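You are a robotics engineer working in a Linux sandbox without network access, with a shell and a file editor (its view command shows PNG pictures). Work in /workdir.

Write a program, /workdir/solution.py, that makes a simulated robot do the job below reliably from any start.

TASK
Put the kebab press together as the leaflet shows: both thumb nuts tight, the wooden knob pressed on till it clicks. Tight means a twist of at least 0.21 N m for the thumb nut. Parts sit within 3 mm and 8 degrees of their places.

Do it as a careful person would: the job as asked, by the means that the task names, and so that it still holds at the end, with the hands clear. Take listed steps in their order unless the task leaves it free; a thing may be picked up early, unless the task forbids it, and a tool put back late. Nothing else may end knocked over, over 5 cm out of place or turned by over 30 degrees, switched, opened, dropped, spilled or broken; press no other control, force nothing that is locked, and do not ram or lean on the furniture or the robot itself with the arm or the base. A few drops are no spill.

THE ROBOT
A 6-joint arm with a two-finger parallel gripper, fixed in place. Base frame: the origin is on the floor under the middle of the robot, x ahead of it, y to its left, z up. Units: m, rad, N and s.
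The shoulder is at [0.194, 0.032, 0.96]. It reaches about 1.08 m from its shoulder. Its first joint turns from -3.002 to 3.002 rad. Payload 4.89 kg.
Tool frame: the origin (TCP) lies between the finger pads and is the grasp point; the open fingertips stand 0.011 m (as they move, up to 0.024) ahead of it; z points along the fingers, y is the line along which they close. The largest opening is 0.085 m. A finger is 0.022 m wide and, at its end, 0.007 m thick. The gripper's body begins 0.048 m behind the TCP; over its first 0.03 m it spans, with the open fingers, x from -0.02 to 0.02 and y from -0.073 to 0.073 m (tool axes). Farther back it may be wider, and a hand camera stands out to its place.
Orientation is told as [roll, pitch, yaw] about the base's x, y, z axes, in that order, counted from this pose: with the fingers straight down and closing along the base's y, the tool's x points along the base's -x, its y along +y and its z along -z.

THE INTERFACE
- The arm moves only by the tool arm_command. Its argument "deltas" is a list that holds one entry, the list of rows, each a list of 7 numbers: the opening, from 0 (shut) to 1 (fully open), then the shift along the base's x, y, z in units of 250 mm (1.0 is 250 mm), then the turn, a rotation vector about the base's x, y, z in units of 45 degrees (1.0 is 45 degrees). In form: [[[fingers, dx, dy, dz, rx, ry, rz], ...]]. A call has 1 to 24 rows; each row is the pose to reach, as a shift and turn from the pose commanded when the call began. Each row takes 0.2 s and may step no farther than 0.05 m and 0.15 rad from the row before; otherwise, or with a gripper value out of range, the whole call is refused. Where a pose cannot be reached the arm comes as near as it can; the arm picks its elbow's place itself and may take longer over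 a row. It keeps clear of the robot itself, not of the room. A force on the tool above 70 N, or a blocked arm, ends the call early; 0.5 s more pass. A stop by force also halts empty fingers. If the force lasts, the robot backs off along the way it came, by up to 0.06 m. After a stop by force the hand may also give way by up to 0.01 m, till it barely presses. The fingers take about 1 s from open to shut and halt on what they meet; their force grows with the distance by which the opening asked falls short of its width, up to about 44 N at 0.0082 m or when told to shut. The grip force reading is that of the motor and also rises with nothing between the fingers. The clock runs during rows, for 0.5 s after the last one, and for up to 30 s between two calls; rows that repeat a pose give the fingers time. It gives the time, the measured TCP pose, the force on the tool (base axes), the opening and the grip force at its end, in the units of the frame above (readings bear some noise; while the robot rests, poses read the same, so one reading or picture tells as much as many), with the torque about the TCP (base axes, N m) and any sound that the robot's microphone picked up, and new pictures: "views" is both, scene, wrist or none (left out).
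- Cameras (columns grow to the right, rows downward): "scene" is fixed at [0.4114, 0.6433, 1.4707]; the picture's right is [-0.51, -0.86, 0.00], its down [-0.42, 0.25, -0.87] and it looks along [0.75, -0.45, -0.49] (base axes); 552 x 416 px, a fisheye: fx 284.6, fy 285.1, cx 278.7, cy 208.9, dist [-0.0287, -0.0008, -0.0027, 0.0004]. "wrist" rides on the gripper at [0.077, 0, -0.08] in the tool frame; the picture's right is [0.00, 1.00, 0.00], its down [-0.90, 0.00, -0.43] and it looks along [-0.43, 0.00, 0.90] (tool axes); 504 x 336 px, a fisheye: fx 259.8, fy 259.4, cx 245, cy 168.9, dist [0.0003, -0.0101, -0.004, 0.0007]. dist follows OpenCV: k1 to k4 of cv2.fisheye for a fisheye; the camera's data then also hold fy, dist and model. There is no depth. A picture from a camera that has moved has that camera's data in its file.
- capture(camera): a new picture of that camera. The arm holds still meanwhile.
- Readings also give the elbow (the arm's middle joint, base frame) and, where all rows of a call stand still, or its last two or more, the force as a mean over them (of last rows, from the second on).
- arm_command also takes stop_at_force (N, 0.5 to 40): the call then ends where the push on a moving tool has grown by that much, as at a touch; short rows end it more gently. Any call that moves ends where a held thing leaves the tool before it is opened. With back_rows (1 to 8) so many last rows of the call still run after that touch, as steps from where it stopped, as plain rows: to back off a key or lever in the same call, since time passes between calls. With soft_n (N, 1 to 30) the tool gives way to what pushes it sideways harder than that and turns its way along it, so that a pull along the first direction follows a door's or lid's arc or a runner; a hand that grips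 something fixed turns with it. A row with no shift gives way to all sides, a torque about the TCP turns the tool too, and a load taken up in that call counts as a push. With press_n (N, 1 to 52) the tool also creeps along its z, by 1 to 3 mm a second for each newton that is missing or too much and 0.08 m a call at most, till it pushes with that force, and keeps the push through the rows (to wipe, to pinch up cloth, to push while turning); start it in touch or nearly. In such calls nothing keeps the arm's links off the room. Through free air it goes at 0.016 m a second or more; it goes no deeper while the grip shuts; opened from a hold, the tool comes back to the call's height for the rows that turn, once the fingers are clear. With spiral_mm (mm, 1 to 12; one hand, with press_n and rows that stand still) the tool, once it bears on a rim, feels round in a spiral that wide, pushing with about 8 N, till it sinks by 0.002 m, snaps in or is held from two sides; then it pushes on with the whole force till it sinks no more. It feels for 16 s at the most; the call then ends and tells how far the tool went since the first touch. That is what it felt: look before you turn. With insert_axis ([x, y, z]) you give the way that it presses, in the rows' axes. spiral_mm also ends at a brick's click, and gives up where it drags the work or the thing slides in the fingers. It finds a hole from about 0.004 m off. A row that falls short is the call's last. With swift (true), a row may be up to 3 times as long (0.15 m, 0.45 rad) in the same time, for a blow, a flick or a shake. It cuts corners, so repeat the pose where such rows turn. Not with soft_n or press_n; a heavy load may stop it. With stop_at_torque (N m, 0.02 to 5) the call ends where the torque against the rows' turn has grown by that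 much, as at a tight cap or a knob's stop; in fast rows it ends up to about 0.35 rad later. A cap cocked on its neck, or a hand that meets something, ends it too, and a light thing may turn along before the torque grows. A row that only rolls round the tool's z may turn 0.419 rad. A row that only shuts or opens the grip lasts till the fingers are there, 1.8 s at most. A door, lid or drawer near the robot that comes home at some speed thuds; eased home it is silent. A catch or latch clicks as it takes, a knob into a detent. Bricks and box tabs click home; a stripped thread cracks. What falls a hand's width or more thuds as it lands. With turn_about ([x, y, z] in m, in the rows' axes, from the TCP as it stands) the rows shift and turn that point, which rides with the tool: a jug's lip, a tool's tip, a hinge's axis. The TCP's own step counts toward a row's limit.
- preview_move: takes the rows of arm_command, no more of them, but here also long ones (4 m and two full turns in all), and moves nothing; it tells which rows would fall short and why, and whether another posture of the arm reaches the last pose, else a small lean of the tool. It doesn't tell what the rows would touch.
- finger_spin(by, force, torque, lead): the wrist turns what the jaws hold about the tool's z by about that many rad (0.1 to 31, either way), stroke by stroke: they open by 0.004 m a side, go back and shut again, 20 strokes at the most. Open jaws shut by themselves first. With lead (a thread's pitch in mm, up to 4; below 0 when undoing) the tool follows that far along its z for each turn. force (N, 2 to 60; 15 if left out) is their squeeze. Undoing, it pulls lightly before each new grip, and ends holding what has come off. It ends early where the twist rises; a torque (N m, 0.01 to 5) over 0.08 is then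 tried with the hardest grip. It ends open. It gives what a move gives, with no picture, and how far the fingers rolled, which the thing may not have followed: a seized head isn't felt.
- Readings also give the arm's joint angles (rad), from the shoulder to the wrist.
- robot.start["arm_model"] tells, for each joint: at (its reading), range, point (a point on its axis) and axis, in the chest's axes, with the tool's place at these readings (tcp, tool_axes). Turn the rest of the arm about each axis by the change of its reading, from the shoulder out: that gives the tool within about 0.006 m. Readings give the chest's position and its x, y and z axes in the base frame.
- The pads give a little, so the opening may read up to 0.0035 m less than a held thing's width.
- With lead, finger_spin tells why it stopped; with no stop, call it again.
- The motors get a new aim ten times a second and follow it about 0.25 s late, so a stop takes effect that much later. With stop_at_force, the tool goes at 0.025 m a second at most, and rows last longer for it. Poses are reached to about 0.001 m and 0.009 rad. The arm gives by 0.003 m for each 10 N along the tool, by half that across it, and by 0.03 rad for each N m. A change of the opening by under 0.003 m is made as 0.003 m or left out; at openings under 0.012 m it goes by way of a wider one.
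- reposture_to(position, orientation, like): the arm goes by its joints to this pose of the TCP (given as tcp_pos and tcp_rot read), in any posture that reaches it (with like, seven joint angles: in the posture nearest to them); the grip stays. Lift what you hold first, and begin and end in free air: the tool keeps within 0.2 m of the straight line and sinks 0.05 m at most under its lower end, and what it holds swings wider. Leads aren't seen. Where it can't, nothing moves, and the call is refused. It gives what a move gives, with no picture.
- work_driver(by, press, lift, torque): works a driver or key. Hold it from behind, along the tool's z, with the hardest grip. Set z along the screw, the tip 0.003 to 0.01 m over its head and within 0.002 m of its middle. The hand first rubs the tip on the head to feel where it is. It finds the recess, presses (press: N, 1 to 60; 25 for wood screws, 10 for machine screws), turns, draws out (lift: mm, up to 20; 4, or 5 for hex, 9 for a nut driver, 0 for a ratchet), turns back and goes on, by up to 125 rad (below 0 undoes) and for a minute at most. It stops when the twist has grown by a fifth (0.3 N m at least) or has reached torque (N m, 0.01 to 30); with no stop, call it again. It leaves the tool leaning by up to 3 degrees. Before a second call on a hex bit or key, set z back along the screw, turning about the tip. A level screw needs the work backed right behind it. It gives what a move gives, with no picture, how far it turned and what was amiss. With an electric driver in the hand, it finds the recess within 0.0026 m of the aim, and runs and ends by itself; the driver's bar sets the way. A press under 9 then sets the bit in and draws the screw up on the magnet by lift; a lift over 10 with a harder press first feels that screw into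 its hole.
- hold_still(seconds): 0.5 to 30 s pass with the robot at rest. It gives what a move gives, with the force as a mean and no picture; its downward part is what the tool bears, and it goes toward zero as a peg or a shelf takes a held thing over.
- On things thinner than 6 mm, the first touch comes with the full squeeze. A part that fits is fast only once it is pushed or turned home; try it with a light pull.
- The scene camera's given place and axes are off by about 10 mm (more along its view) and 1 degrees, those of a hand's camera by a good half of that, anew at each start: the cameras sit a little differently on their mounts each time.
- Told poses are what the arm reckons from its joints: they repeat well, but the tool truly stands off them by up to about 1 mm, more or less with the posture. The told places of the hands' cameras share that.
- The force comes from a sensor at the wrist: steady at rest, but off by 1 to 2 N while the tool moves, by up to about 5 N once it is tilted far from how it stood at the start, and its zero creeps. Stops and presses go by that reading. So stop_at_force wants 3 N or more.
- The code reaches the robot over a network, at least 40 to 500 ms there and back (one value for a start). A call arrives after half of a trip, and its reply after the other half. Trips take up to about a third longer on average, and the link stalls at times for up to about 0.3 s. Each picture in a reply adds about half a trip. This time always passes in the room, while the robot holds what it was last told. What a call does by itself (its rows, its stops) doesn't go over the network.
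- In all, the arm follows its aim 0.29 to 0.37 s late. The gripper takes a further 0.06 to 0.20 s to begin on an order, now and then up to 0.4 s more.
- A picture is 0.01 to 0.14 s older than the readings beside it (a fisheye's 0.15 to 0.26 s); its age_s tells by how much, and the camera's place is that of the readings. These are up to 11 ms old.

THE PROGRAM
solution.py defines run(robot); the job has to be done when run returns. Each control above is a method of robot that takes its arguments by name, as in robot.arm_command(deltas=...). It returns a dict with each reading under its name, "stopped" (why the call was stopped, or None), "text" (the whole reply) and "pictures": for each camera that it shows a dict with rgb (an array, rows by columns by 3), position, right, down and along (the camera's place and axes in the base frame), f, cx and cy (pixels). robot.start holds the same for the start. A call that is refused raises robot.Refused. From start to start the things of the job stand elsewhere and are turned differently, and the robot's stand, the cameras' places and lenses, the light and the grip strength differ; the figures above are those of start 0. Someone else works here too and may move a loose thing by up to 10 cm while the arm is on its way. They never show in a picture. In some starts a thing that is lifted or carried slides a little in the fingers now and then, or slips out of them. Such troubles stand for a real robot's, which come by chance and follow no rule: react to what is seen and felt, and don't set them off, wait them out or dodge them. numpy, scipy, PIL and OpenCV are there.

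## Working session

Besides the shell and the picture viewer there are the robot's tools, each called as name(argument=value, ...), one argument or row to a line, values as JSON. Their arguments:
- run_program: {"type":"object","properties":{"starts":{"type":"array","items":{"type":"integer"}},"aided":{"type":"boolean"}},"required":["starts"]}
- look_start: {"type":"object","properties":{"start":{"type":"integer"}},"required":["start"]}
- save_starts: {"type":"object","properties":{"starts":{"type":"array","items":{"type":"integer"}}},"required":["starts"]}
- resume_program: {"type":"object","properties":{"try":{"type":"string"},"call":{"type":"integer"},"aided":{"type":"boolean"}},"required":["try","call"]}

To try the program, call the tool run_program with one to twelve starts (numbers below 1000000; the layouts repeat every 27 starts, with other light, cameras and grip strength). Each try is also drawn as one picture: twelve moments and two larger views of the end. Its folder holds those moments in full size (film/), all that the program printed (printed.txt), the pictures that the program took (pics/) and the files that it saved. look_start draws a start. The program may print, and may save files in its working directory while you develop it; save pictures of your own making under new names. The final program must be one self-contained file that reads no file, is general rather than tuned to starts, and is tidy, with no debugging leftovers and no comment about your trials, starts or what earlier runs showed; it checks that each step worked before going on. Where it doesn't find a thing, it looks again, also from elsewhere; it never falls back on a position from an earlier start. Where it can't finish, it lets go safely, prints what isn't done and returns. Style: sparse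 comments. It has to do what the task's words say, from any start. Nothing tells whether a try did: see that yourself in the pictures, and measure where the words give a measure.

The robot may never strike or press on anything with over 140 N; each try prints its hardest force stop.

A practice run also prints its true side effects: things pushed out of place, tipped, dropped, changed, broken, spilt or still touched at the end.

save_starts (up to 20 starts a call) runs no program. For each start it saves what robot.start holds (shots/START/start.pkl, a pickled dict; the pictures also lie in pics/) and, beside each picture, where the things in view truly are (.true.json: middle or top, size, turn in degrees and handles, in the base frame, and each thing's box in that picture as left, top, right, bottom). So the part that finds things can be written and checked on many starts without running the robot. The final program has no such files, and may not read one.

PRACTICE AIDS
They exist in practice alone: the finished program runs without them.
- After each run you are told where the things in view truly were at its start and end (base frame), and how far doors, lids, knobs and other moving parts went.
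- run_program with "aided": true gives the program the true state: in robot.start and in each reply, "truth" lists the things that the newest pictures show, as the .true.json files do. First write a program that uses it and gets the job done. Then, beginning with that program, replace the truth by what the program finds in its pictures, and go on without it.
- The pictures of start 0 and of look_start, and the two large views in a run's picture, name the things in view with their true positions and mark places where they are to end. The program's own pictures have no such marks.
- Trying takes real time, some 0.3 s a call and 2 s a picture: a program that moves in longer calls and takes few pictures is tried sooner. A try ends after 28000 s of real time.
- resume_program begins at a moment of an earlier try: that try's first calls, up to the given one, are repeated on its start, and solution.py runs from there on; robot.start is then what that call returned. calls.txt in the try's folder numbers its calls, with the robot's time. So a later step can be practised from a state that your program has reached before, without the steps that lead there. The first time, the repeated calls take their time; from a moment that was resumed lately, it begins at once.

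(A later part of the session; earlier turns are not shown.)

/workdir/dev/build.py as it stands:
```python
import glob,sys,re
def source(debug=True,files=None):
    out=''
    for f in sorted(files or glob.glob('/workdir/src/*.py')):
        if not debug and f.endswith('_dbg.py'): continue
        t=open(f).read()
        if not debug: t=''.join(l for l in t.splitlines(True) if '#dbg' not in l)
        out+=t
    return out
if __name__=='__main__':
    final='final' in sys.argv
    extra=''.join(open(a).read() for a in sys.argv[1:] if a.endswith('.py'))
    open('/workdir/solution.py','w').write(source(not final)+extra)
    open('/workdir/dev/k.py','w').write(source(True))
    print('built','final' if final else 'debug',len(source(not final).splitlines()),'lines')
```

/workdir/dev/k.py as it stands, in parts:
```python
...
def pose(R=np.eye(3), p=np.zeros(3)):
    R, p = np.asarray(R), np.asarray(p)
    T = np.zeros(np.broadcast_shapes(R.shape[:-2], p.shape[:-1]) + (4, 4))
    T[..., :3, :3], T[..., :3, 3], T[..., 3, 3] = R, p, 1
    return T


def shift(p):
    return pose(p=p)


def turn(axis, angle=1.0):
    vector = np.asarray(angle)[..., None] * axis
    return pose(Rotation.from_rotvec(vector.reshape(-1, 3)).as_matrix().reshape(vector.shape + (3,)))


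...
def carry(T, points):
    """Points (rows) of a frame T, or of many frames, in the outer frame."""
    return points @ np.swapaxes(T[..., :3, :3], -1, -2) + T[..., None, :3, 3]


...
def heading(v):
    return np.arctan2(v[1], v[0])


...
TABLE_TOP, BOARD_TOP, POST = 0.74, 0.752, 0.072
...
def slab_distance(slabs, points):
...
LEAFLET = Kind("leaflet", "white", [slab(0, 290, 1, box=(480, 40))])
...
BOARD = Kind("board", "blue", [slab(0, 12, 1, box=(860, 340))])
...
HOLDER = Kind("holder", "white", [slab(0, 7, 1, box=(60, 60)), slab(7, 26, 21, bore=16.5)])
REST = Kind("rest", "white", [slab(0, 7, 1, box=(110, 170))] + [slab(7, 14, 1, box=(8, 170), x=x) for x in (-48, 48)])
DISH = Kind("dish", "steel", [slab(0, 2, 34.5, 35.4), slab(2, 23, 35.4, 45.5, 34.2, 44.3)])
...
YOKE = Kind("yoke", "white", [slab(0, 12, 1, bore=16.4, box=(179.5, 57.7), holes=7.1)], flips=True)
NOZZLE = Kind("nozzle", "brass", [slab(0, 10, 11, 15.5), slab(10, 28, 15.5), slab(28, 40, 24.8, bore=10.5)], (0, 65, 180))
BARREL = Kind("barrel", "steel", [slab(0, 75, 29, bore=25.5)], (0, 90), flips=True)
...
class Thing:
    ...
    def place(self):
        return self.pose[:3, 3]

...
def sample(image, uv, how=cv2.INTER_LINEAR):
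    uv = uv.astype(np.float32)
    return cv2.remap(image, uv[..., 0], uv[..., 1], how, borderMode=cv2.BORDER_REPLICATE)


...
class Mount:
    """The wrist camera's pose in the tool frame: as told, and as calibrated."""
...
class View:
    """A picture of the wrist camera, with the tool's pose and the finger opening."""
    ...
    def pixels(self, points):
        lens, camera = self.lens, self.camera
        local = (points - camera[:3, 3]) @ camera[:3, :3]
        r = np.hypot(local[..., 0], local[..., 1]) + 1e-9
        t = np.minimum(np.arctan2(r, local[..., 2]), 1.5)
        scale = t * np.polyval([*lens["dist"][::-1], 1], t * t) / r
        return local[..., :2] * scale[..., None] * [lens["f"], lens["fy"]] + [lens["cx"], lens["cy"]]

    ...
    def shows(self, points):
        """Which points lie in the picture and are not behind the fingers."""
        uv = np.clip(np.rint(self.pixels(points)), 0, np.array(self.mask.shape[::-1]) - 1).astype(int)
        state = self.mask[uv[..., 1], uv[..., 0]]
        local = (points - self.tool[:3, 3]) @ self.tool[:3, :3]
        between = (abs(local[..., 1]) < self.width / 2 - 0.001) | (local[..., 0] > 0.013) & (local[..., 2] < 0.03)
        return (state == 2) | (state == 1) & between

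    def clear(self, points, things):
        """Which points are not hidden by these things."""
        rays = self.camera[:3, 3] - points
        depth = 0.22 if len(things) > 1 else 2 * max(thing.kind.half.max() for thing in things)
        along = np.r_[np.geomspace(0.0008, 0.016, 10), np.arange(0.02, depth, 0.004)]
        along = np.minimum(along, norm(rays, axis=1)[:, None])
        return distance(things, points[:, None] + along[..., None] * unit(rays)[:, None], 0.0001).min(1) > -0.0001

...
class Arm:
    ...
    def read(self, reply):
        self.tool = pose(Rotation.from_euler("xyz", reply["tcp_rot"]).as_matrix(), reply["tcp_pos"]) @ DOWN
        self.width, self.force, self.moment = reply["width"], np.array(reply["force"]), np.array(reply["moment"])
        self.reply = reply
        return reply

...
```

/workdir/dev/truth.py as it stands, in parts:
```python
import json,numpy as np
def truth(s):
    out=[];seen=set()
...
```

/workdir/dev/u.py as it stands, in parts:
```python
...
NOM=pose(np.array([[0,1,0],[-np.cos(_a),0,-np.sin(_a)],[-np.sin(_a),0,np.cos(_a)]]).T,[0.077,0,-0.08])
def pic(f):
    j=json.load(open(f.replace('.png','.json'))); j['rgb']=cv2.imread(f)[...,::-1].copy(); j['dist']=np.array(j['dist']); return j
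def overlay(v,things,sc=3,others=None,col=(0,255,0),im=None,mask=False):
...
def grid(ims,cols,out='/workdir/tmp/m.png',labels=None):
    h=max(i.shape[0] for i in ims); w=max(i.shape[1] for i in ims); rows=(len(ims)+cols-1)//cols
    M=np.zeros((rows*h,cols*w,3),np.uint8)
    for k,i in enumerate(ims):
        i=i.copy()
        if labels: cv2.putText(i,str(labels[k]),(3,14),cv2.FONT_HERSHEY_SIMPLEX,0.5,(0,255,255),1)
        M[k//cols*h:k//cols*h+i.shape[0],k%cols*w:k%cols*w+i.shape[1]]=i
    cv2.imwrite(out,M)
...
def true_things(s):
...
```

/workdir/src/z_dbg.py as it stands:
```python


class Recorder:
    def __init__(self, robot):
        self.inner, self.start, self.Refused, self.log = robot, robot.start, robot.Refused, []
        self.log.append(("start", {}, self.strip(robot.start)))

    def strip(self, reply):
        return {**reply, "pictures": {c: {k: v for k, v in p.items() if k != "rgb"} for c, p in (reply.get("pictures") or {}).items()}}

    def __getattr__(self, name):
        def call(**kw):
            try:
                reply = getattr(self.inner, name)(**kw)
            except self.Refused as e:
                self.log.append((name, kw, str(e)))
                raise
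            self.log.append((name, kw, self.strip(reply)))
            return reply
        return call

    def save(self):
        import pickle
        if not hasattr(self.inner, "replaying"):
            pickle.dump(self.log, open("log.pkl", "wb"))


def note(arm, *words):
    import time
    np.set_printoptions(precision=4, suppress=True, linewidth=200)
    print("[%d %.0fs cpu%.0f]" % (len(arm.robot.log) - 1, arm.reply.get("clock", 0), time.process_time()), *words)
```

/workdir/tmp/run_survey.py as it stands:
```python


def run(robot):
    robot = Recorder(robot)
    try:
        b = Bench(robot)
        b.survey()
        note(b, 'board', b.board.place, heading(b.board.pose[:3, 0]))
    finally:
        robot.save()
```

View /workdir/tmp/m.png

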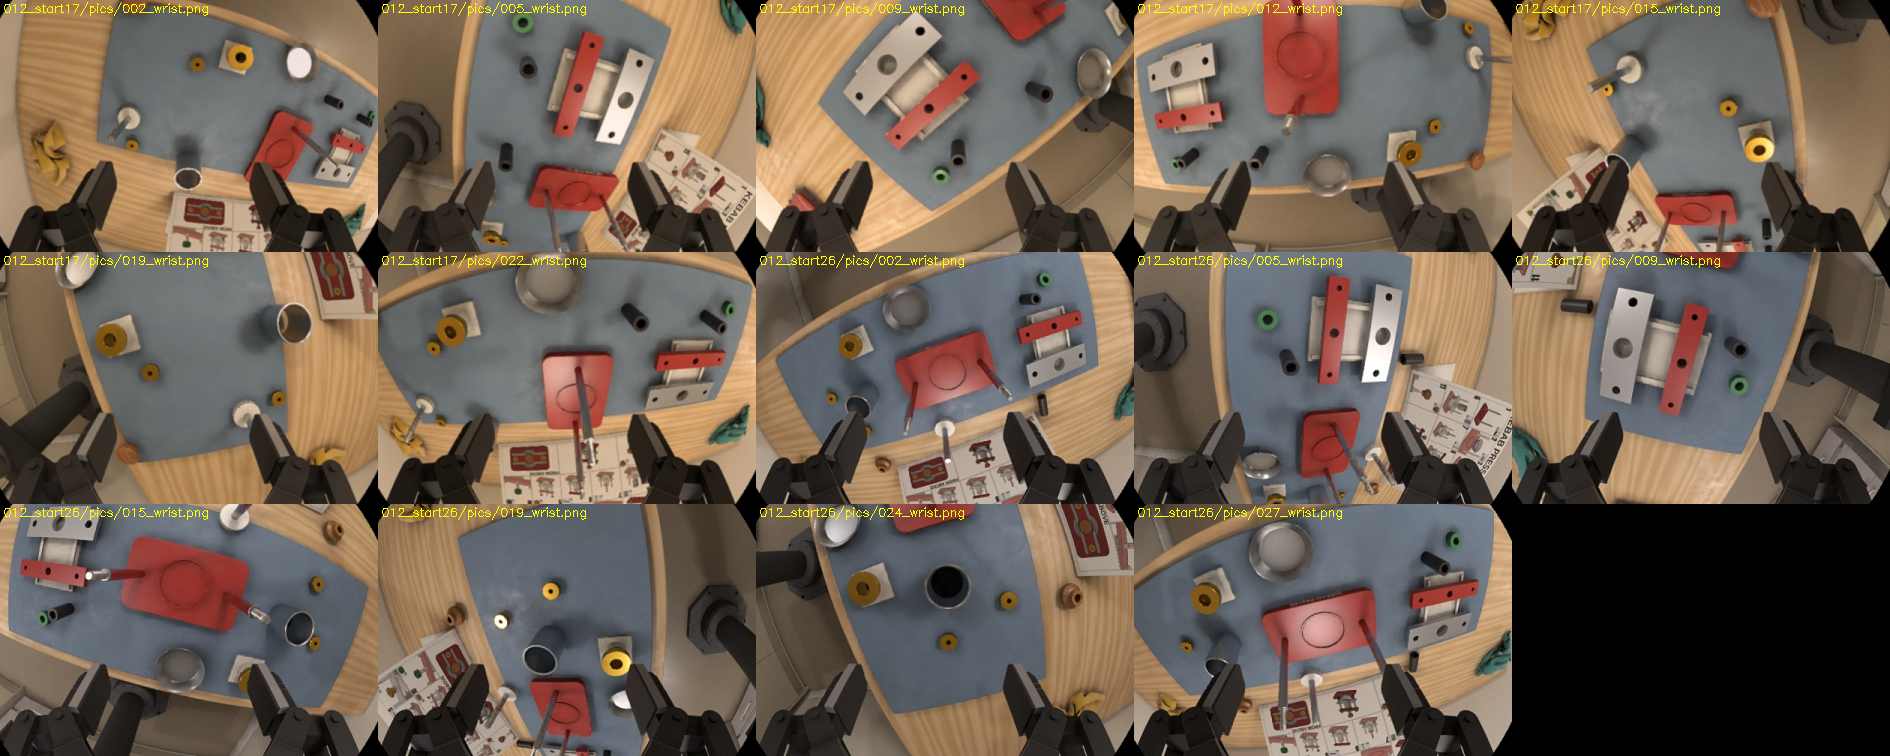

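```bash
cd /workdir && find / -name 'log.pkl' 2>/dev/null | head; ls; cat runs/012_start26/printed.txt; python3 - <<'E'
p='/workdir/src/z_dbg.py'; t=open(p).read()
t=t.replace('''        import pickle
''','''        import json
''').replace('''pickle.dump(self.log, open("log.pkl", "wb"))''','''with open("log.json", "w") as f:
                json.dump(self.log, f, default=lambda o: o.tolist())''')
open(p,'w').write(t)
E
python3 dev/build.py tmp/run_survey.py
```

```text
dev
pics
runs
shots
solution.py
src
start0
tmp
[19 63s cpu1] board [ 0.7656 -0.1528  0.74  ] -1.5636990054906348
built debug 680 lines
```

run_program(
  starts=[47],
)

```text
start 47: the program ran to its end; ended at 59 s after 19 calls; force stops 0; side effects: none; picture: runs/013_start47/film.png
truly, at the start (base frame, m): press stand middle [0.756, 0.337, 0.849], turned 56.0 degrees; steel dish middle [0.599, 0.149, 0.764], turned -17.0 degrees; black spacer middle [0.477, 0.377, 0.781], turned -48.0 degrees; black spacer middle [0.56, 0.316, 0.781], turned -174.0 degrees; wide yoke middle [0.569, 0.525, 0.772], turned -45.0 degrees; brass nozzle middle [0.724, 0.087, 0.78], turned -45.0 degrees; steel barrel middle [0.938, 0.243, 0.789], turned 141.0 degrees; white piston middle [0.937, 0.065, 0.814], turned 166.0 degrees; red crossbar middle [0.501, 0.458, 0.773], turned -45.0 degrees; green collar middle [0.355, 0.373, 0.76], turned -127.0 degrees; thumb nut middle [0.778, 0.168, 0.76], turned 97.0 degrees; thumb nut middle [0.833, 0.01, 0.76], turned 8.0 degrees; wooden knob middle [0.994, -0.055, 0.76], turned 66.0 degrees; white plate rest middle [0.537, 0.494, 0.759], turned -45.0 degrees
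truly, at the end (base frame, m): press stand middle [0.756, 0.337, 0.849], turned 56.0 degrees; steel dish middle [0.599, 0.149, 0.764], turned -17.0 degrees; black spacer middle [0.477, 0.377, 0.781], turned -48.0 degrees; black spacer middle [0.56, 0.316, 0.781], turned -174.0 degrees; wide yoke middle [0.569, 0.525, 0.772], turned -45.0 degrees; brass nozzle middle [0.724, 0.087, 0.78], turned -45.0 degrees; steel barrel middle [0.938, 0.243, 0.789], turned 141.0 degrees; white piston middle [0.937, 0.065, 0.814], turned 166.0 degrees; red crossbar middle [0.501, 0.458, 0.773], turned -45.0 degrees; green collar middle [0.355, 0.373, 0.76], turned -127.0 degrees; thumb nut middle [0.778, 0.168, 0.76], turned 97.0 degrees; thumb nut middle [0.833, 0.01, 0.76], turned 8.0 degrees; wooden knob middle [0.994, -0.055, 0.76], turned 66.0 degrees; blue prep board middle [0.682, 0.271, 0.746], turned -45.0 degrees; white nozzle holder middle [0.724, 0.087, 0.765], turned -45.0 degrees; white plate rest middle [0.537, 0.494, 0.759], turned -45.0 degrees
[19 59s cpu1] board [0.687  0.2696 0.74  ] -0.7922047535626603
```

```bash
cd /workdir; ls runs/013*
```

```text
calls.txt
film
film.png
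pics
printed.txt
solution.py
```

resume_program(
  try="013_start47",
  call=1,
)

```text
start 47: the program ran to its end; ended at 4 s after 0 calls; force stops 0; side effects: none; picture: runs/014_start47/film.png
truly, at the start (base frame, m): press stand middle [0.756, 0.337, 0.849], turned 56.0 degrees; steel dish middle [0.599, 0.149, 0.764], turned -17.0 degrees; black spacer middle [0.477, 0.377, 0.781], turned -48.0 degrees; black spacer middle [0.56, 0.316, 0.781], turned -174.0 degrees; wide yoke middle [0.569, 0.525, 0.772], turned -45.0 degrees; brass nozzle middle [0.724, 0.087, 0.78], turned -45.0 degrees; steel barrel middle [0.938, 0.243, 0.789], turned 141.0 degrees; white piston middle [0.937, 0.065, 0.814], turned 166.0 degrees; red crossbar middle [0.501, 0.458, 0.773], turned -45.0 degrees; green collar middle [0.355, 0.373, 0.76], turned -127.0 degrees; thumb nut middle [0.778, 0.168, 0.76], turned 97.0 degrees; thumb nut middle [0.833, 0.01, 0.76], turned 8.0 degrees; wooden knob middle [0.994, -0.055, 0.76], turned 66.0 degrees; white plate rest middle [0.537, 0.494, 0.759], turned -45.0 degrees
truly, at the end (base frame, m): press stand middle [0.756, 0.337, 0.849], turned 56.0 degrees; steel dish middle [0.599, 0.149, 0.764], turned -17.0 degrees; black spacer middle [0.477, 0.377, 0.781], turned -48.0 degrees; black spacer middle [0.56, 0.316, 0.781], turned -174.0 degrees; wide yoke middle [0.569, 0.525, 0.772], turned -45.0 degrees; brass nozzle middle [0.724, 0.087, 0.78], turned -45.0 degrees; steel barrel middle [0.938, 0.243, 0.789], turned 141.0 degrees; white piston middle [0.937, 0.065, 0.814], turned 166.0 degrees; red crossbar middle [0.501, 0.458, 0.773], turned -45.0 degrees; green collar middle [0.355, 0.373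, 0.76], turned -127.0 degrees; thumb nut middle [0.778, 0.168, 0.76], turned 97.0 degrees; thumb nut middle [0.833, 0.01, 0.76], turned 8.0 degrees; wooden knob middle [0.994, -0.055, 0.76], turned 66.0 degrees; white plate rest middle [0.537, 0.494, 0.759], turned -45.0 degrees; blue prep board middle [0.682, 0.271, 0.746], turned -45.0 degrees
/workdir/runs/014_start47 ['.link', 'solution.py', 'printed.txt']
['.link', 'solution.py', 'c.pkl', 'e.npy', 'g.npz', 'b.json', 'd.log', 'printed.txt', 'a.txt', 'f.png']
```

```bash
cd /workdir; find runs/014* -type f | grep -v film/ | tr '\n' ' '
```

```text
runs/014_start47/calls.txt runs/014_start47/solution.py runs/014_start47/c.pkl runs/014_start47/e.npy runs/014_start47/g.npz runs/014_start47/b.json runs/014_start47/d.log runs/014_start47/printed.txt runs/014_start47/a.txt runs/014_start47/f.png runs/014_start47/film.png 
```

```bash
cd /workdir; sed -i 's/if not hasattr(self.inner, "replaying"):/if type(self.inner).__name__ != "Replay":/' src/z_dbg.py && python3 dev/build.py tmp/run_survey.py
```

```text
built debug 680 lines
```

run_program(
  starts=[28,30,35,37,39,41,43,13],
)

```text
start 28: the program ran to its end; ended at 60 s after 19 calls; force stops 0; side effects: none; picture: runs/015_start28/film.png
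truly, at the start (base frame, m): press stand middle [0.711, 0.286, 0.849], turned -45.0 degrees; steel dish middle [0.623, 0.125, 0.764], turned 117.0 degrees; black spacer middle [0.39, 0.306, 0.769], turned -131.0 degrees; black spacer middle [0.539, 0.201, 0.781], turned 175.0 degrees; wide yoke middle [0.576, 0.52, 0.772], turned -45.0 degrees; brass nozzle middle [0.732, 0.081, 0.78], turned -45.0 degrees; steel barrel middle [0.848, 0.217, 0.789], turned 127.0 degrees; white piston middle [0.933, 0.163, 0.814], turned -124.0 degrees; red crossbar middle [0.509, 0.453, 0.773], turned -45.0 degrees; green collar middle [0.626, 0.395, 0.76], turned -64.0 degrees; thumb nut middle [0.879, 0.009, 0.76], turned -158.0 degrees; thumb nut middle [0.815, -0.018, 0.76], turned 20.0 degrees; wooden knob middle [0.977, 0.017, 0.77], turned -166.0 degrees
truly, at the end (base frame, m): press stand middle [0.711, 0.286, 0.849], turned -45.0 degrees; steel dish middle [0.623, 0.125, 0.764], turned 117.0 degrees; black spacer middle [0.39, 0.306, 0.769], turned -131.0 degrees; black spacer middle [0.539, 0.201, 0.781], turned 175.0 degrees; wide yoke middle [0.576, 0.52, 0.772], turned -45.0 degrees; brass nozzle middle [0.732, 0.081, 0.78], turned -45.0 degrees; steel barrel middle [0.848, 0.217, 0.789], turned 127.0 degrees; white piston middle [0.933, 0.163, 0.814], turned -124.0 degrees; red crossbar middle [0.509, 0.453, 0.773], turned -45.0 degrees; green collar middle [0.626, 0.395, 0.76], turned -64.0 degrees; thumb nut middle [0.879, 0.009, 0.76], turned -158.0 degrees; thumb nut middle [0.815, -0.018, 0.76], turned 20.0 degrees; wooden knob middle [0.977, 0.017, 0.77], turned -166.0 degrees; blue prep board middle [0.689, 0.265, 0.746], turned -45.0 degrees; white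 nozzle holder middle [0.732, 0.081, 0.765], turned -45.0 degrees; white plate rest middle [0.544, 0.488, 0.759], turned -45.0 degrees
[19 60s cpu1] board [0.6883 0.26   0.74  ] -0.789495281466418

start 30: the program ran to its end; ended at 66 s after 19 calls; force stops 0; side effects: none; picture: runs/015_start30/film.png
truly, at the start (base frame, m): press stand middle [0.705, -0.15, 0.849], turned -90.0 degrees; steel dish middle [0.53, -0.174, 0.764], turned 95.0 degrees; black spacer middle [0.55, -0.055, 0.781], turned -69.0 degrees; black spacer middle [0.886, -0.082, 0.753], turned 85.0 degrees; wide yoke middle [0.775, 0.11, 0.772], turned -90.0 degrees; brass nozzle middle [0.575, -0.31, 0.78], turned -90.0 degrees; steel barrel middle [0.822, -0.247, 0.789], turned -173.0 degrees; white piston middle [0.641, -0.388, 0.814], turned 161.0 degrees; red crossbar middle [0.68, 0.11, 0.773], turned -90.0 degrees; green collar middle [0.59, 0.029, 0.76], turned 85.0 degrees; thumb nut middle [0.6, -0.494, 0.76], turned -170.0 degrees; thumb nut middle [0.673, -0.32, 0.76], turned 125.0 degrees; wooden knob middle [0.55, -0.566, 0.77], turned 103.0 degrees; white plate rest middle [0.73, 0.11, 0.759], turned -90.0 degrees; blue prep board middle [0.675, -0.15, 0.746], turned -90.0 degrees
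truly, at the end (base frame, m): press stand middle [0.705, -0.15, 0.849], turned -90.0 degrees; steel dish middle [0.53, -0.174, 0.764], turned 95.0 degrees; black spacer middle [0.55, -0.055, 0.781], turned -69.0 degrees; black spacer middle [0.886, -0.082, 0.753], turned 85.0 degrees; wide yoke middle [0.775, 0.11, 0.772], turned -90.0 degrees; brass nozzle middle [0.575, -0.31, 0.78], turned -90.0 degrees; steel barrel middle [0.822, -0.247, 0.789], turned -173.0 degrees; white piston middle [0.641, -0.388, 0.814], turned 161.0 degrees; red crossbar middle [0.68, 0.11, 0.773], turned -90.0 degrees; green collar middle [0.59, 0.029, 0.76], turned 85.0 degrees; thumb nut middle [0.6, -0.494, 0.76], turned -170.0 degrees; thumb nut middle [0.673, -0.32, 0.76], turned 125.0 degrees; wooden knob middle [0.55, -0.566, 0.77], turned 103.0 degrees; blue prep board middle [0.675, -0.15, 0.746], turned -90.0 degrees; white nozzle holder middle [0.575, -0.31, 0.765], turned -90.0 degrees; white plate rest middle [0.73, 0.11, 0.759], turned -90.0 degrees
[19 66s cpu1] board [ 0.6694 -0.148   0.74  ] -1.5859627373408771

start 35: the program ran to its end; ended at 59 s after 19 calls; force stops 0; side effects: none; picture: runs/015_start35/film.png
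truly, at the start (base frame, m): press stand middle [0.559, 0.404, 0.849], turned -103.0 degrees; steel dish middle [0.415, 0.276, 0.764], turned -44.0 degrees; black spacer middle [0.264, 0.384, 0.781], turned 115.0 degrees; black spacer middle [0.358, 0.363, 0.781], turned 103.0 degrees; wide yoke middle [0.393, 0.631, 0.772], turned -46.0 degrees; brass nozzle middle [0.54, 0.19, 0.78], turned -46.0 degrees; steel barrel middle [0.599, 0.115, 0.789], turned -157.0 degrees; white piston middle [0.703, 0.183, 0.814], turned 133.0 degrees; red crossbar middle [0.324, 0.565, 0.773], turned -46.0 degrees; green collar middle [0.247, 0.53, 0.76], turned 64.0 degrees; thumb nut middle [0.728, 0.252, 0.76], turned 154.0 degrees; thumb nut middle [0.696, 0.089, 0.76], turned -126.0 degrees; wooden knob middle [0.784, 0.122, 0.77], turned -29.0 degrees; white nozzle holder middle [0.54, 0.19, 0.765], turned -46.0 degrees; blue prep board middle [0.501, 0.374, 0.746], turned -46.0 degrees
truly, at the end (base frame, m): press stand middle [0.559, 0.404, 0.849], turned -103.0 degrees; steel dish middle [0.415, 0.276, 0.764], turned -44.0 degrees; black spacer middle [0.264, 0.384, 0.781], turned 115.0 degrees; black spacer middle [0.358, 0.363, 0.781], turned 103.0 degrees; wide yoke middle [0.393, 0.631, 0.772], turned -46.0 degrees; brass nozzle middle [0.54, 0.19, 0.78], turned -46.0 degrees; steel barrel middle [0.599, 0.115, 0.789], turned -157.0 degrees; white piston middle [0.703, 0.183, 0.814], turned 133.0 degrees; red crossbar middle [0.324, 0.565, 0.773], turned -46.0 degrees; green collar middle [0.247, 0.53, 0.76], turned 64.0 degrees; thumb nut middle [0.728, 0.252, 0.76], turned 154.0 degrees; thumb nut middle [0.696, 0.089, 0.76], turned -126.0 degrees; wooden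 knob middle [0.784, 0.122, 0.77], turned -29.0 degrees; blue prep board middle [0.501, 0.374, 0.746], turned -46.0 degrees; white nozzle holder middle [0.54, 0.19, 0.765], turned -46.0 degrees; white plate rest middle [0.36, 0.6, 0.759], turned -46.0 degrees
[19 59s cpu1] board [0.4959 0.3713 0.74  ] -0.7936480250151606

start 37: the program ran to its end; ended at 55 s after 18 calls; force stops 0; side effects: none; picture: runs/015_start37/film.png
truly, at the start (base frame, m): press stand middle [0.752, -0.278, 0.849], turned -98.0 degrees; steel dish middle [0.532, -0.294, 0.764], turned -25.0 degrees; black spacer middle [0.625, -0.105, 0.781], turned 127.0 degrees; black spacer middle [0.601, -0.031, 0.781], turned -176.0 degrees; wide yoke middle [0.775, 0.01, 0.772], turned -90.0 degrees; brass nozzle middle [0.575, -0.41, 0.78], turned -90.0 degrees; steel barrel middle [0.643, -0.55, 0.789], turned -18.0 degrees; white piston middle [0.777, -0.53, 0.814], turned -94.0 degrees; red crossbar middle [0.68, 0.01, 0.773], turned -90.0 degrees; green collar middle [0.859, 0.066, 0.754], turned 159.0 degrees; thumb nut middle [0.726, -0.459, 0.76], turned 23.0 degrees; thumb nut middle [0.831, -0.44, 0.76], turned -165.0 degrees; wooden knob middle [0.788, -0.617, 0.77], turned -23.0 degrees; white plate rest middle [0.73, 0.01, 0.759], turned -90.0 degrees; blue prep board middle [0.675, -0.25, 0.746], turned -90.0 degrees
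truly, at the end (base frame, m): press stand middle [0.752, -0.278, 0.849], turned -98.0 degrees; steel dish middle [0.532, -0.294, 0.764], turned -25.0 degrees; black spacer middle [0.625, -0.105, 0.781], turned 127.0 degrees; black spacer middle [0.601, -0.031, 0.781], turned -176.0 degrees; wide yoke middle [0.775, 0.01, 0.772], turned -90.0 degrees; brass nozzle middle [0.575, -0.41, 0.78], turned -90.0 degrees; steel barrel middle [0.643, -0.55, 0.789], turned -18.0 degrees; white piston middle [0.777, -0.53, 0.814], turned -94.0 degrees; red crossbar middle [0.68, 0.01, 0.773], turned -90.0 degrees; green collar middle [0.859, 0.066, 0.754], turned 159.0 degrees; thumb nut middle [0.726, -0.459, 0.76], turned 23.0 degrees; thumb nut middle [0.831, -0.44, 0.76], turned -165.0 degrees; wooden knob middle [0.788, -0.617, 0.77], turned -23.0 degrees; blue prep board middle [0.675, -0.25, 0.746], turned -90.0 degrees; white nozzle holder middle [0.575, -0.41, 0.765], turned -90.0 degrees; white plate rest middle [0.73, 0.01, 0.759], turned -90.0 degrees
[18 55s cpu1] board [ 0.6703 -0.2385  0.74  ] -1.575162403831308

start 39: the program ran to its end; ended at 56 s after 19 calls; force stops 0; side effects: none; picture: runs/015_start39/film.png
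truly, at the start (base frame, m): press stand middle [0.706, -0.223, 0.849], turned 28.0 degrees; steel dish middle [0.485, -0.219, 0.764], turned 9.0 degrees; black spacer middle [0.571, -0.032, 0.781], turned 30.0 degrees; black spacer middle [0.557, -0.117, 0.781], turned -171.0 degrees; wide yoke middle [0.725, 0.06, 0.772], turned -90.0 degrees; brass nozzle middle [0.525, -0.36, 0.78], turned -90.0 degrees; steel barrel middle [0.512, -0.55, 0.789], turned -118.0 degrees; white piston middle [0.717, -0.53, 0.814], turned -126.0 degrees; red crossbar middle [0.63, 0.06, 0.773], turned -90.0 degrees; green collar middle [0.467, -0.023, 0.76], turned 80.0 degrees; thumb nut middle [0.599, -0.453, 0.76], turned -28.0 degrees; thumb nut middle [0.618, -0.516, 0.76], turned 110.0 degrees; wooden knob middle [0.57, -0.701, 0.758], turned 63.0 degrees; blue prep board middle [0.625, -0.2, 0.746], turned -90.0 degrees; white plate rest middle [0.68, 0.06, 0.759], turned -90.0 degrees; white nozzle holder middle [0.525, -0.36, 0.765], turned -90.0 degrees
truly, at the end (base frame, m): press stand middle [0.706, -0.223, 0.849], turned 28.0 degrees; steel dish middle [0.485, -0.219, 0.764], turned 9.0 degrees; black spacer middle [0.571, -0.032, 0.781], turned 30.0 degrees; black spacer middle [0.557, -0.117, 0.781], turned -171.0 degrees; wide yoke middle [0.725, 0.06, 0.772], turned -90.0 degrees; brass nozzle middle [0.525, -0.36, 0.78], turned -90.0 degrees; steel barrel middle [0.512, -0.55, 0.789], turned -118.0 degrees; white piston middle [0.717, -0.53, 0.814], turned -126.0 degrees; red crossbar middle [0.63, 0.06, 0.773], turned -90.0 degrees; green collar middle [0.467, -0.023, 0.76], turned 80.0 degrees; thumb nut middle [0.599, -0.453, 0.76], turned -28.0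 degrees; thumb nut middle [0.618, -0.516, 0.76], turned 110.0 degrees; wooden knob middle [0.57, -0.701, 0.758], turned 63.0 degrees; blue prep board middle [0.625, -0.2, 0.746], turned -90.0 degrees; white nozzle holder middle [0.525, -0.36, 0.765], turned -90.0 degrees; white plate rest middle [0.68, 0.06, 0.759], turned -90.0 degrees
[19 56s cpu1] board [ 0.6152 -0.2018  0.74  ] -1.5854158370631461

start 41: the program ran to its end; ended at 68 s after 22 calls; force stops 0; side effects: none; picture: runs/015_start41/film.png
truly, at the start (base frame, m): press stand middle [0.355, -0.569, 0.849], turned -134.0 degrees; steel dish middle [0.183, -0.483, 0.764], turned -142.0 degrees; black spacer middle [0.483, -0.198, 0.781], turned 91.0 degrees; black spacer middle [0.484, -0.562, 0.781], turned 141.0 degrees; wide yoke middle [0.585, -0.43, 0.772], turned -134.0 degrees; brass nozzle middle [0.15, -0.594, 0.78], turned -134.0 degrees; steel barrel middle [0.338, -0.783, 0.789], turned -124.0 degrees; white piston middle [0.27, -0.733, 0.814], turned 172.0 degrees; red crossbar middle [0.517, -0.364, 0.773], turned -134.0 degrees; green collar middle [0.391, -0.332, 0.76], turned 29.0 degrees; thumb nut middle [0.124, -0.725, 0.76], turned 72.0 degrees; thumb nut middle [0.268, -0.841, 0.76], turned -160.0 degrees; wooden knob middle [0.014, -0.831, 0.77], turned -48.0 degrees; white nozzle holder middle [0.15, -0.594, 0.765], turned -134.0 degrees
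truly, at the end (base frame, m): press stand middle [0.355, -0.569, 0.849], turned -134.0 degrees; steel dish middle [0.183, -0.483, 0.764], turned -142.0 degrees; black spacer middle [0.483, -0.198, 0.781], turned 91.0 degrees; black spacer middle [0.484, -0.562, 0.781], turned 141.0 degrees; wide yoke middle [0.585, -0.43, 0.772], turned -134.0 degrees; brass nozzle middle [0.15, -0.594, 0.78], turned -134.0 degrees; steel barrel middle [0.338, -0.783, 0.789], turned -124.0 degrees; white piston middle [0.27, -0.733, 0.814], turned 172.0 degrees; red crossbar middle [0.517, -0.364, 0.773], turned -134.0 degrees; green collar middle [0.391, -0.332, 0.76], turned 29.0 degrees; thumb nut middle [0.124, -0.725, 0.76], turned 72.0 degrees; thumb nut middle [0.268, -0.841, 0.76], turned -160.0 degrees; wooden knob middle [0.014, -0.831, 0.77], turned -48.0 degrees; blue prep board middle [0.333, -0.548, 0.746], turned -134.0 degrees; white nozzle holder middle [0.15, -0.594, 0.765], turned -134.0 degrees; white plate rest middle [0.553, -0.398, 0.759], turned -134.0 degrees
[22 68s cpu1] board [ 0.3217 -0.5539  0.74  ] -2.322017587888102

start 43: the program ran to its end; ended at 44 s after 16 calls; force stops 0; side effects: none; picture: runs/015_start43/film.png
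truly, at the start (base frame, m): press stand middle [0.786, -0.352, 0.849], turned 72.0 degrees; steel dish middle [0.623, -0.215, 0.764], turned 122.0 degrees; black spacer middle [0.895, 0.002, 0.781], turned -59.0 degrees; black spacer middle [0.809, -0.121, 0.781], turned -179.0 degrees; wide yoke middle [0.99, -0.184, 0.772], turned -135.0 degrees; brass nozzle middle [0.551, -0.337, 0.78], turned -135.0 degrees; steel barrel middle [0.629, -0.47, 0.789], turned -47.0 degrees; white piston middle [0.586, -0.574, 0.814], turned 44.0 degrees; red crossbar middle [0.923, -0.116, 0.773], turned -135.0 degrees; green collar middle [0.871, 0.075, 0.76], turned -55.0 degrees; thumb nut middle [0.493, -0.462, 0.76], turned -103.0 degrees; thumb nut middle [0.537, -0.497, 0.76], turned -122.0 degrees; wooden knob middle [0.467, -0.363, 0.77], turned -90.0 degrees; white nozzle holder middle [0.551, -0.337, 0.765], turned -135.0 degrees; blue prep board middle [0.735, -0.296, 0.746], turned -135.0 degrees
truly, at the end (base frame, m): press stand middle [0.786, -0.352, 0.849], turned 72.0 degrees; steel dish middle [0.623, -0.215, 0.764], turned 122.0 degrees; black spacer middle [0.895, 0.002, 0.781], turned -59.0 degrees; black spacer middle [0.809, -0.121, 0.781], turned -179.0 degrees; wide yoke middle [0.99, -0.184, 0.772], turned -135.0 degrees; brass nozzle middle [0.551, -0.337, 0.78], turned -135.0 degrees; steel barrel middle [0.629, -0.47, 0.789], turned -47.0 degrees; white piston middle [0.586, -0.574, 0.814], turned 44.0 degrees; red crossbar middle [0.923, -0.116, 0.773], turned -135.0 degrees; green collar middle [0.871, 0.075, 0.76], turned -55.0 degrees; thumb nut middle [0.493, -0.462, 0.76], turned -103.0 degrees; thumb nut middle [0.537, -0.497,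 0.76], turned -122.0 degrees; wooden knob middle [0.467, -0.363, 0.77], turned -90.0 degrees; blue prep board middle [0.735, -0.296, 0.746], turned -135.0 degrees; white nozzle holder middle [0.551, -0.337, 0.765], turned -135.0 degrees; white plate rest middle [0.958, -0.152, 0.759], turned -135.0 degrees
[16 44s cpu1] board [ 0.735  -0.2856  0.74  ] -2.3764846952988155

start 13: the program ran to its end; ended at 65 s after 19 calls; force stops 0; side effects: none; picture: runs/015_start13/film.png
truly, at the start (base frame, m): press stand middle [0.804, -0.146, 0.849], turned -90.0 degrees; steel dish middle [0.662, -0.146, 0.764], turned -90.0 degrees; black spacer middle [0.61, 0.183, 0.781], turned -86.0 degrees; black spacer middle [0.724, 0.224, 0.781], turned 159.0 degrees; wide yoke middle [0.873, 0.115, 0.772], turned -90.0 degrees; brass nozzle middle [0.675, -0.306, 0.78], turned -90.0 degrees; steel barrel middle [0.875, -0.295, 0.789], turned -178.0 degrees; white piston middle [0.921, -0.41, 0.814], turned 89.0 degrees; red crossbar middle [0.778, 0.114, 0.773], turned -90.0 degrees; green collar middle [0.627, -0.049, 0.76], turned 169.0 degrees; thumb nut middle [0.809, -0.377, 0.76], turned -94.0 degrees; thumb nut middle [0.908, -0.478, 0.76], turned 99.0 degrees; wooden knob middle [0.763, -0.543, 0.77], turned -111.0 degrees
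truly, at the end (base frame, m): press stand middle [0.804, -0.146, 0.849], turned -90.0 degrees; steel dish middle [0.662, -0.146, 0.764], turned -90.0 degrees; black spacer middle [0.61, 0.183, 0.781], turned -86.0 degrees; black spacer middle [0.724, 0.224, 0.781], turned 159.0 degrees; wide yoke middle [0.873, 0.115, 0.772], turned -90.0 degrees; brass nozzle middle [0.675, -0.306, 0.78], turned -90.0 degrees; steel barrel middle [0.875, -0.295, 0.789], turned -178.0 degrees; white piston middle [0.921, -0.41, 0.814], turned 89.0 degrees; red crossbar middle [0.778, 0.114, 0.773], turned -90.0 degrees; green collar middle [0.627, -0.049, 0.76], turned 169.0 degrees; thumb nut middle [0.809, -0.377, 0.76], turned -94.0 degrees; thumb nut middle [0.908, -0.478, 0.76], turned 99.0 degrees; wooden knob middle [0.763, -0.543, 0.77], turned -111.0 degrees; blue prep board middle [0.774, -0.146, 0.746], turned -90.0 degrees; white nozzle holder middle [0.675, -0.306, 0.765], turned -90.0 degrees; white plate rest middle [0.828, 0.114, 0.759], turned -90.0 degrees
[19 64s cpu1] board [ 0.7726 -0.1443  0.74  ] -1.5545297005658278
```

```bash
ls /workdir/runs/015_start28
```

```text
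calls.txt
film
film.png
log.json
pics
printed.txt
solution.py
```

```bash
cd /workdir; cat >> dev/u.py <<'E'
SURVEYS=[d for d in sorted(glob.glob('/workdir/runs/01[235]_start*'))]
def survey(d):
    m=Mount(NOM); s=int(d.split('start')[1])
    return s,m,[View(pic(f),.085,m) for f in sorted(glob.glob(d+'/pics/*wrist.png'))[1:][-7:]]
def full_truth(s):
    T=true_things(s)
    noz=[t for t in T if t.kind is NOZZLE][0]; yoke=[t for t in T if t.kind is YOKE][0]
    R=turn(Z,heading(yoke.pose[:3,0]))
    T=[t for t in T if t.kind not in (BOARD,HOLDER,REST)]
    b=shift([*noz.place[:2],TABLE_TOP])@R@shift([-.16,.10,0])
    return T+[Thing(HOLDER,b@shift([.16,-.1,.012])),Thing(REST,b@shift([-.26,.055,.012]))],Thing(BOARD,b)
E
cat > dev/t6.py <<'E'
from u import *
import collections
ims=[]; C=collections.defaultdict(list)
for d in SURVEYS:
    s,m,V=survey(d); T,B=full_truth(s)
    if len(ims)<4:
        L=Thing(LEAFLET,B.pose@shift([-0.075,0.275,0])@turn(X,-0.4))
        ims.append(overlay(V[1 if len(ims)%2 else 0],[B,L],1.5,[]))
    for v in V:
        g=np.stack(np.meshgrid(np.linspace(-.4,.4,40),np.linspace(-.15,.15,15),[.012]),-1).reshape(-1,3); g=carry(B.pose,g); g=g[v.shows(g)]
        bc=sample(v.rgb,v.pixels(g)[None])[0]; ref=np.median(bc,0)
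        def f(c):
            l=np.log((c+5)/(ref+5)); return np.c_[l[:,0]-l[:,1],l[:,2]-l[:,1],l.mean(1)]
        C['board'].append(f(bc[v.clear(g,T)]))
        g=np.stack(np.meshgrid(np.r_[np.linspace(-.55,-.45,5),np.linspace(.45,.55,5)],np.linspace(-.15,.15,15),[0]),-1).reshape(-1,3); g=carry(B.pose,g); g=g[v.shows(g)]
        if len(g): C['table'].append(f(sample(v.rgb,v.pixels(g)[None])[0]))
        for t in T:
            p=np.random.uniform(-1,1,(3000,3))*t.kind.half+t.kind.half*Z; p=p[slab_distance(t.kind.slabs,p)<-0.0015][:150]
            if t.kind in (DISH,BARREL): p=t.kind.body
            p=carry(t.pose,p); p=p[v.shows(p)]
            if not len(p): continue
            p=p[v.clear(p,[o for o in T if o is not t and o.kind not in (REST,HOLDER)])]
            if len(p): C[t.kind.name].append(f(sample(v.rgb,v.pixels(p)[None])[0]))
grid(ims,2)
np.set_printoptions(precision=2)
for k,c in C.items():
    c=np.vstack(c); print('%10s'%k,*[np.percentile(c[:,i],[5,25,50,75,95]) for i in range(3)])
from PIL import Image
M=np.zeros((len(C)//5*300+300,1500,3),np.uint8)
for i,(k,c) in enumerate(C.items()):
    c=np.vstack(c); h,_,_=np.histogram2d(c[:,1],c[:,0],bins=150,range=[[-2,1],[-1.2,1.8]]); h=np.log1p(h); h=(255*h/h.max()).astype(np.uint8)
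    h=cv2.cvtColor(cv2.resize(h,(300,300),interpolation=0),cv2.COLOR_GRAY2BGR); cv2.putText(h,k,(5,15),0,.5,(0,255,255))
    for a in range(-2,4): h[:,int((a*.5+1.2)*100),2]=120
    for a in range(-3,2): h[int((a*.5+2)*100),:,2]=120
    M[i//5*300:i//5*300+300,i%5*300:i%5*300+300]=h
cv2.imwrite('/workdir/tmp/m2.png',M[:900])
E
cd dev; python3 t6.py
```

```text
     board [-0.1  -0.07 -0.05 -0.03  0.06] [-0.07 -0.    0.01  0.02  0.03] [-0.44 -0.09  0.01  0.08  0.16]
     table [0.07 0.22 0.24 0.27 0.31] [-0.45 -0.42 -0.38 -0.33 -0.2 ] [-0.09  0.12  0.22  0.35  0.45]
     stand [0.18 0.58 0.86 0.96 1.08] [-0.24 -0.2  -0.17 -0.12 -0.04] [-0.72 -0.41 -0.29 -0.11  0.35]
      dish [-0.05  0.05  0.08  0.11  0.15] [-0.18 -0.14 -0.12 -0.09  0.01] [-0.62 -0.37 -0.19  0.01  0.53]
    spacer [-0.08 -0.03  0.03  0.09  0.19] [-0.25 -0.1  -0.04 -0.    0.03] [-2.06 -1.24 -0.88 -0.46 -0.01]
      yoke [-0.02  0.05  0.08  0.1   0.12] [-0.15 -0.12 -0.11 -0.09 -0.04] [-0.31  0.19  0.31  0.43  0.75]
    nozzle [0.07 0.24 0.34 0.38 0.44] [-1.49 -1.25 -1.09 -0.83 -0.17] [-1.4  -0.65 -0.48 -0.18  0.36]
    barrel [-0.11 -0.07 -0.01  0.1   0.25] [-0.33 -0.11 -0.02  0.02  0.04] [-1.29 -0.69 -0.37 -0.13  0.27]
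    piston [-0.04  0.05  0.08  0.11  0.19] [-0.24 -0.16 -0.14 -0.1   0.  ] [-0.45 -0.15  0.16  0.47  0.6 ]
  crossbar [0.17 0.66 0.84 0.97 1.06] [-0.22 -0.19 -0.16 -0.14 -0.07] [-0.74 -0.33 -0.23 -0.06  0.13]
 thumb nut [-0.05  0.14  0.3   0.36  0.42] [-1.4  -1.17 -0.96 -0.37  0.  ] [-1.12 -0.51 -0.37 -0.19  0.16]
      knob [0.11 0.37 0.42 0.46 0.51] [-0.63 -0.55 -0.51 -0.42 -0.11] [-0.91 -0.49 -0.3  -0.18  0.04]
    holder [-0.01  0.07  0.1   0.12  0.26] [-0.81 -0.19 -0.17 -0.15 -0.04] [-0.58 -0.11  0.13  0.3   0.41]
      rest [0.01 0.08 0.1  0.13 0.51] [-0.19 -0.17 -0.16 -0.14 -0.09] [-0.59 -0.11  0.14  0.39  0.53]
    collar [-0.66 -0.44 -0.34 -0.16  0.17] [-0.63 -0.49 -0.42 -0.32 -0.  ] [-1.44 -0.63 -0.23 -0.08  0.07]
```

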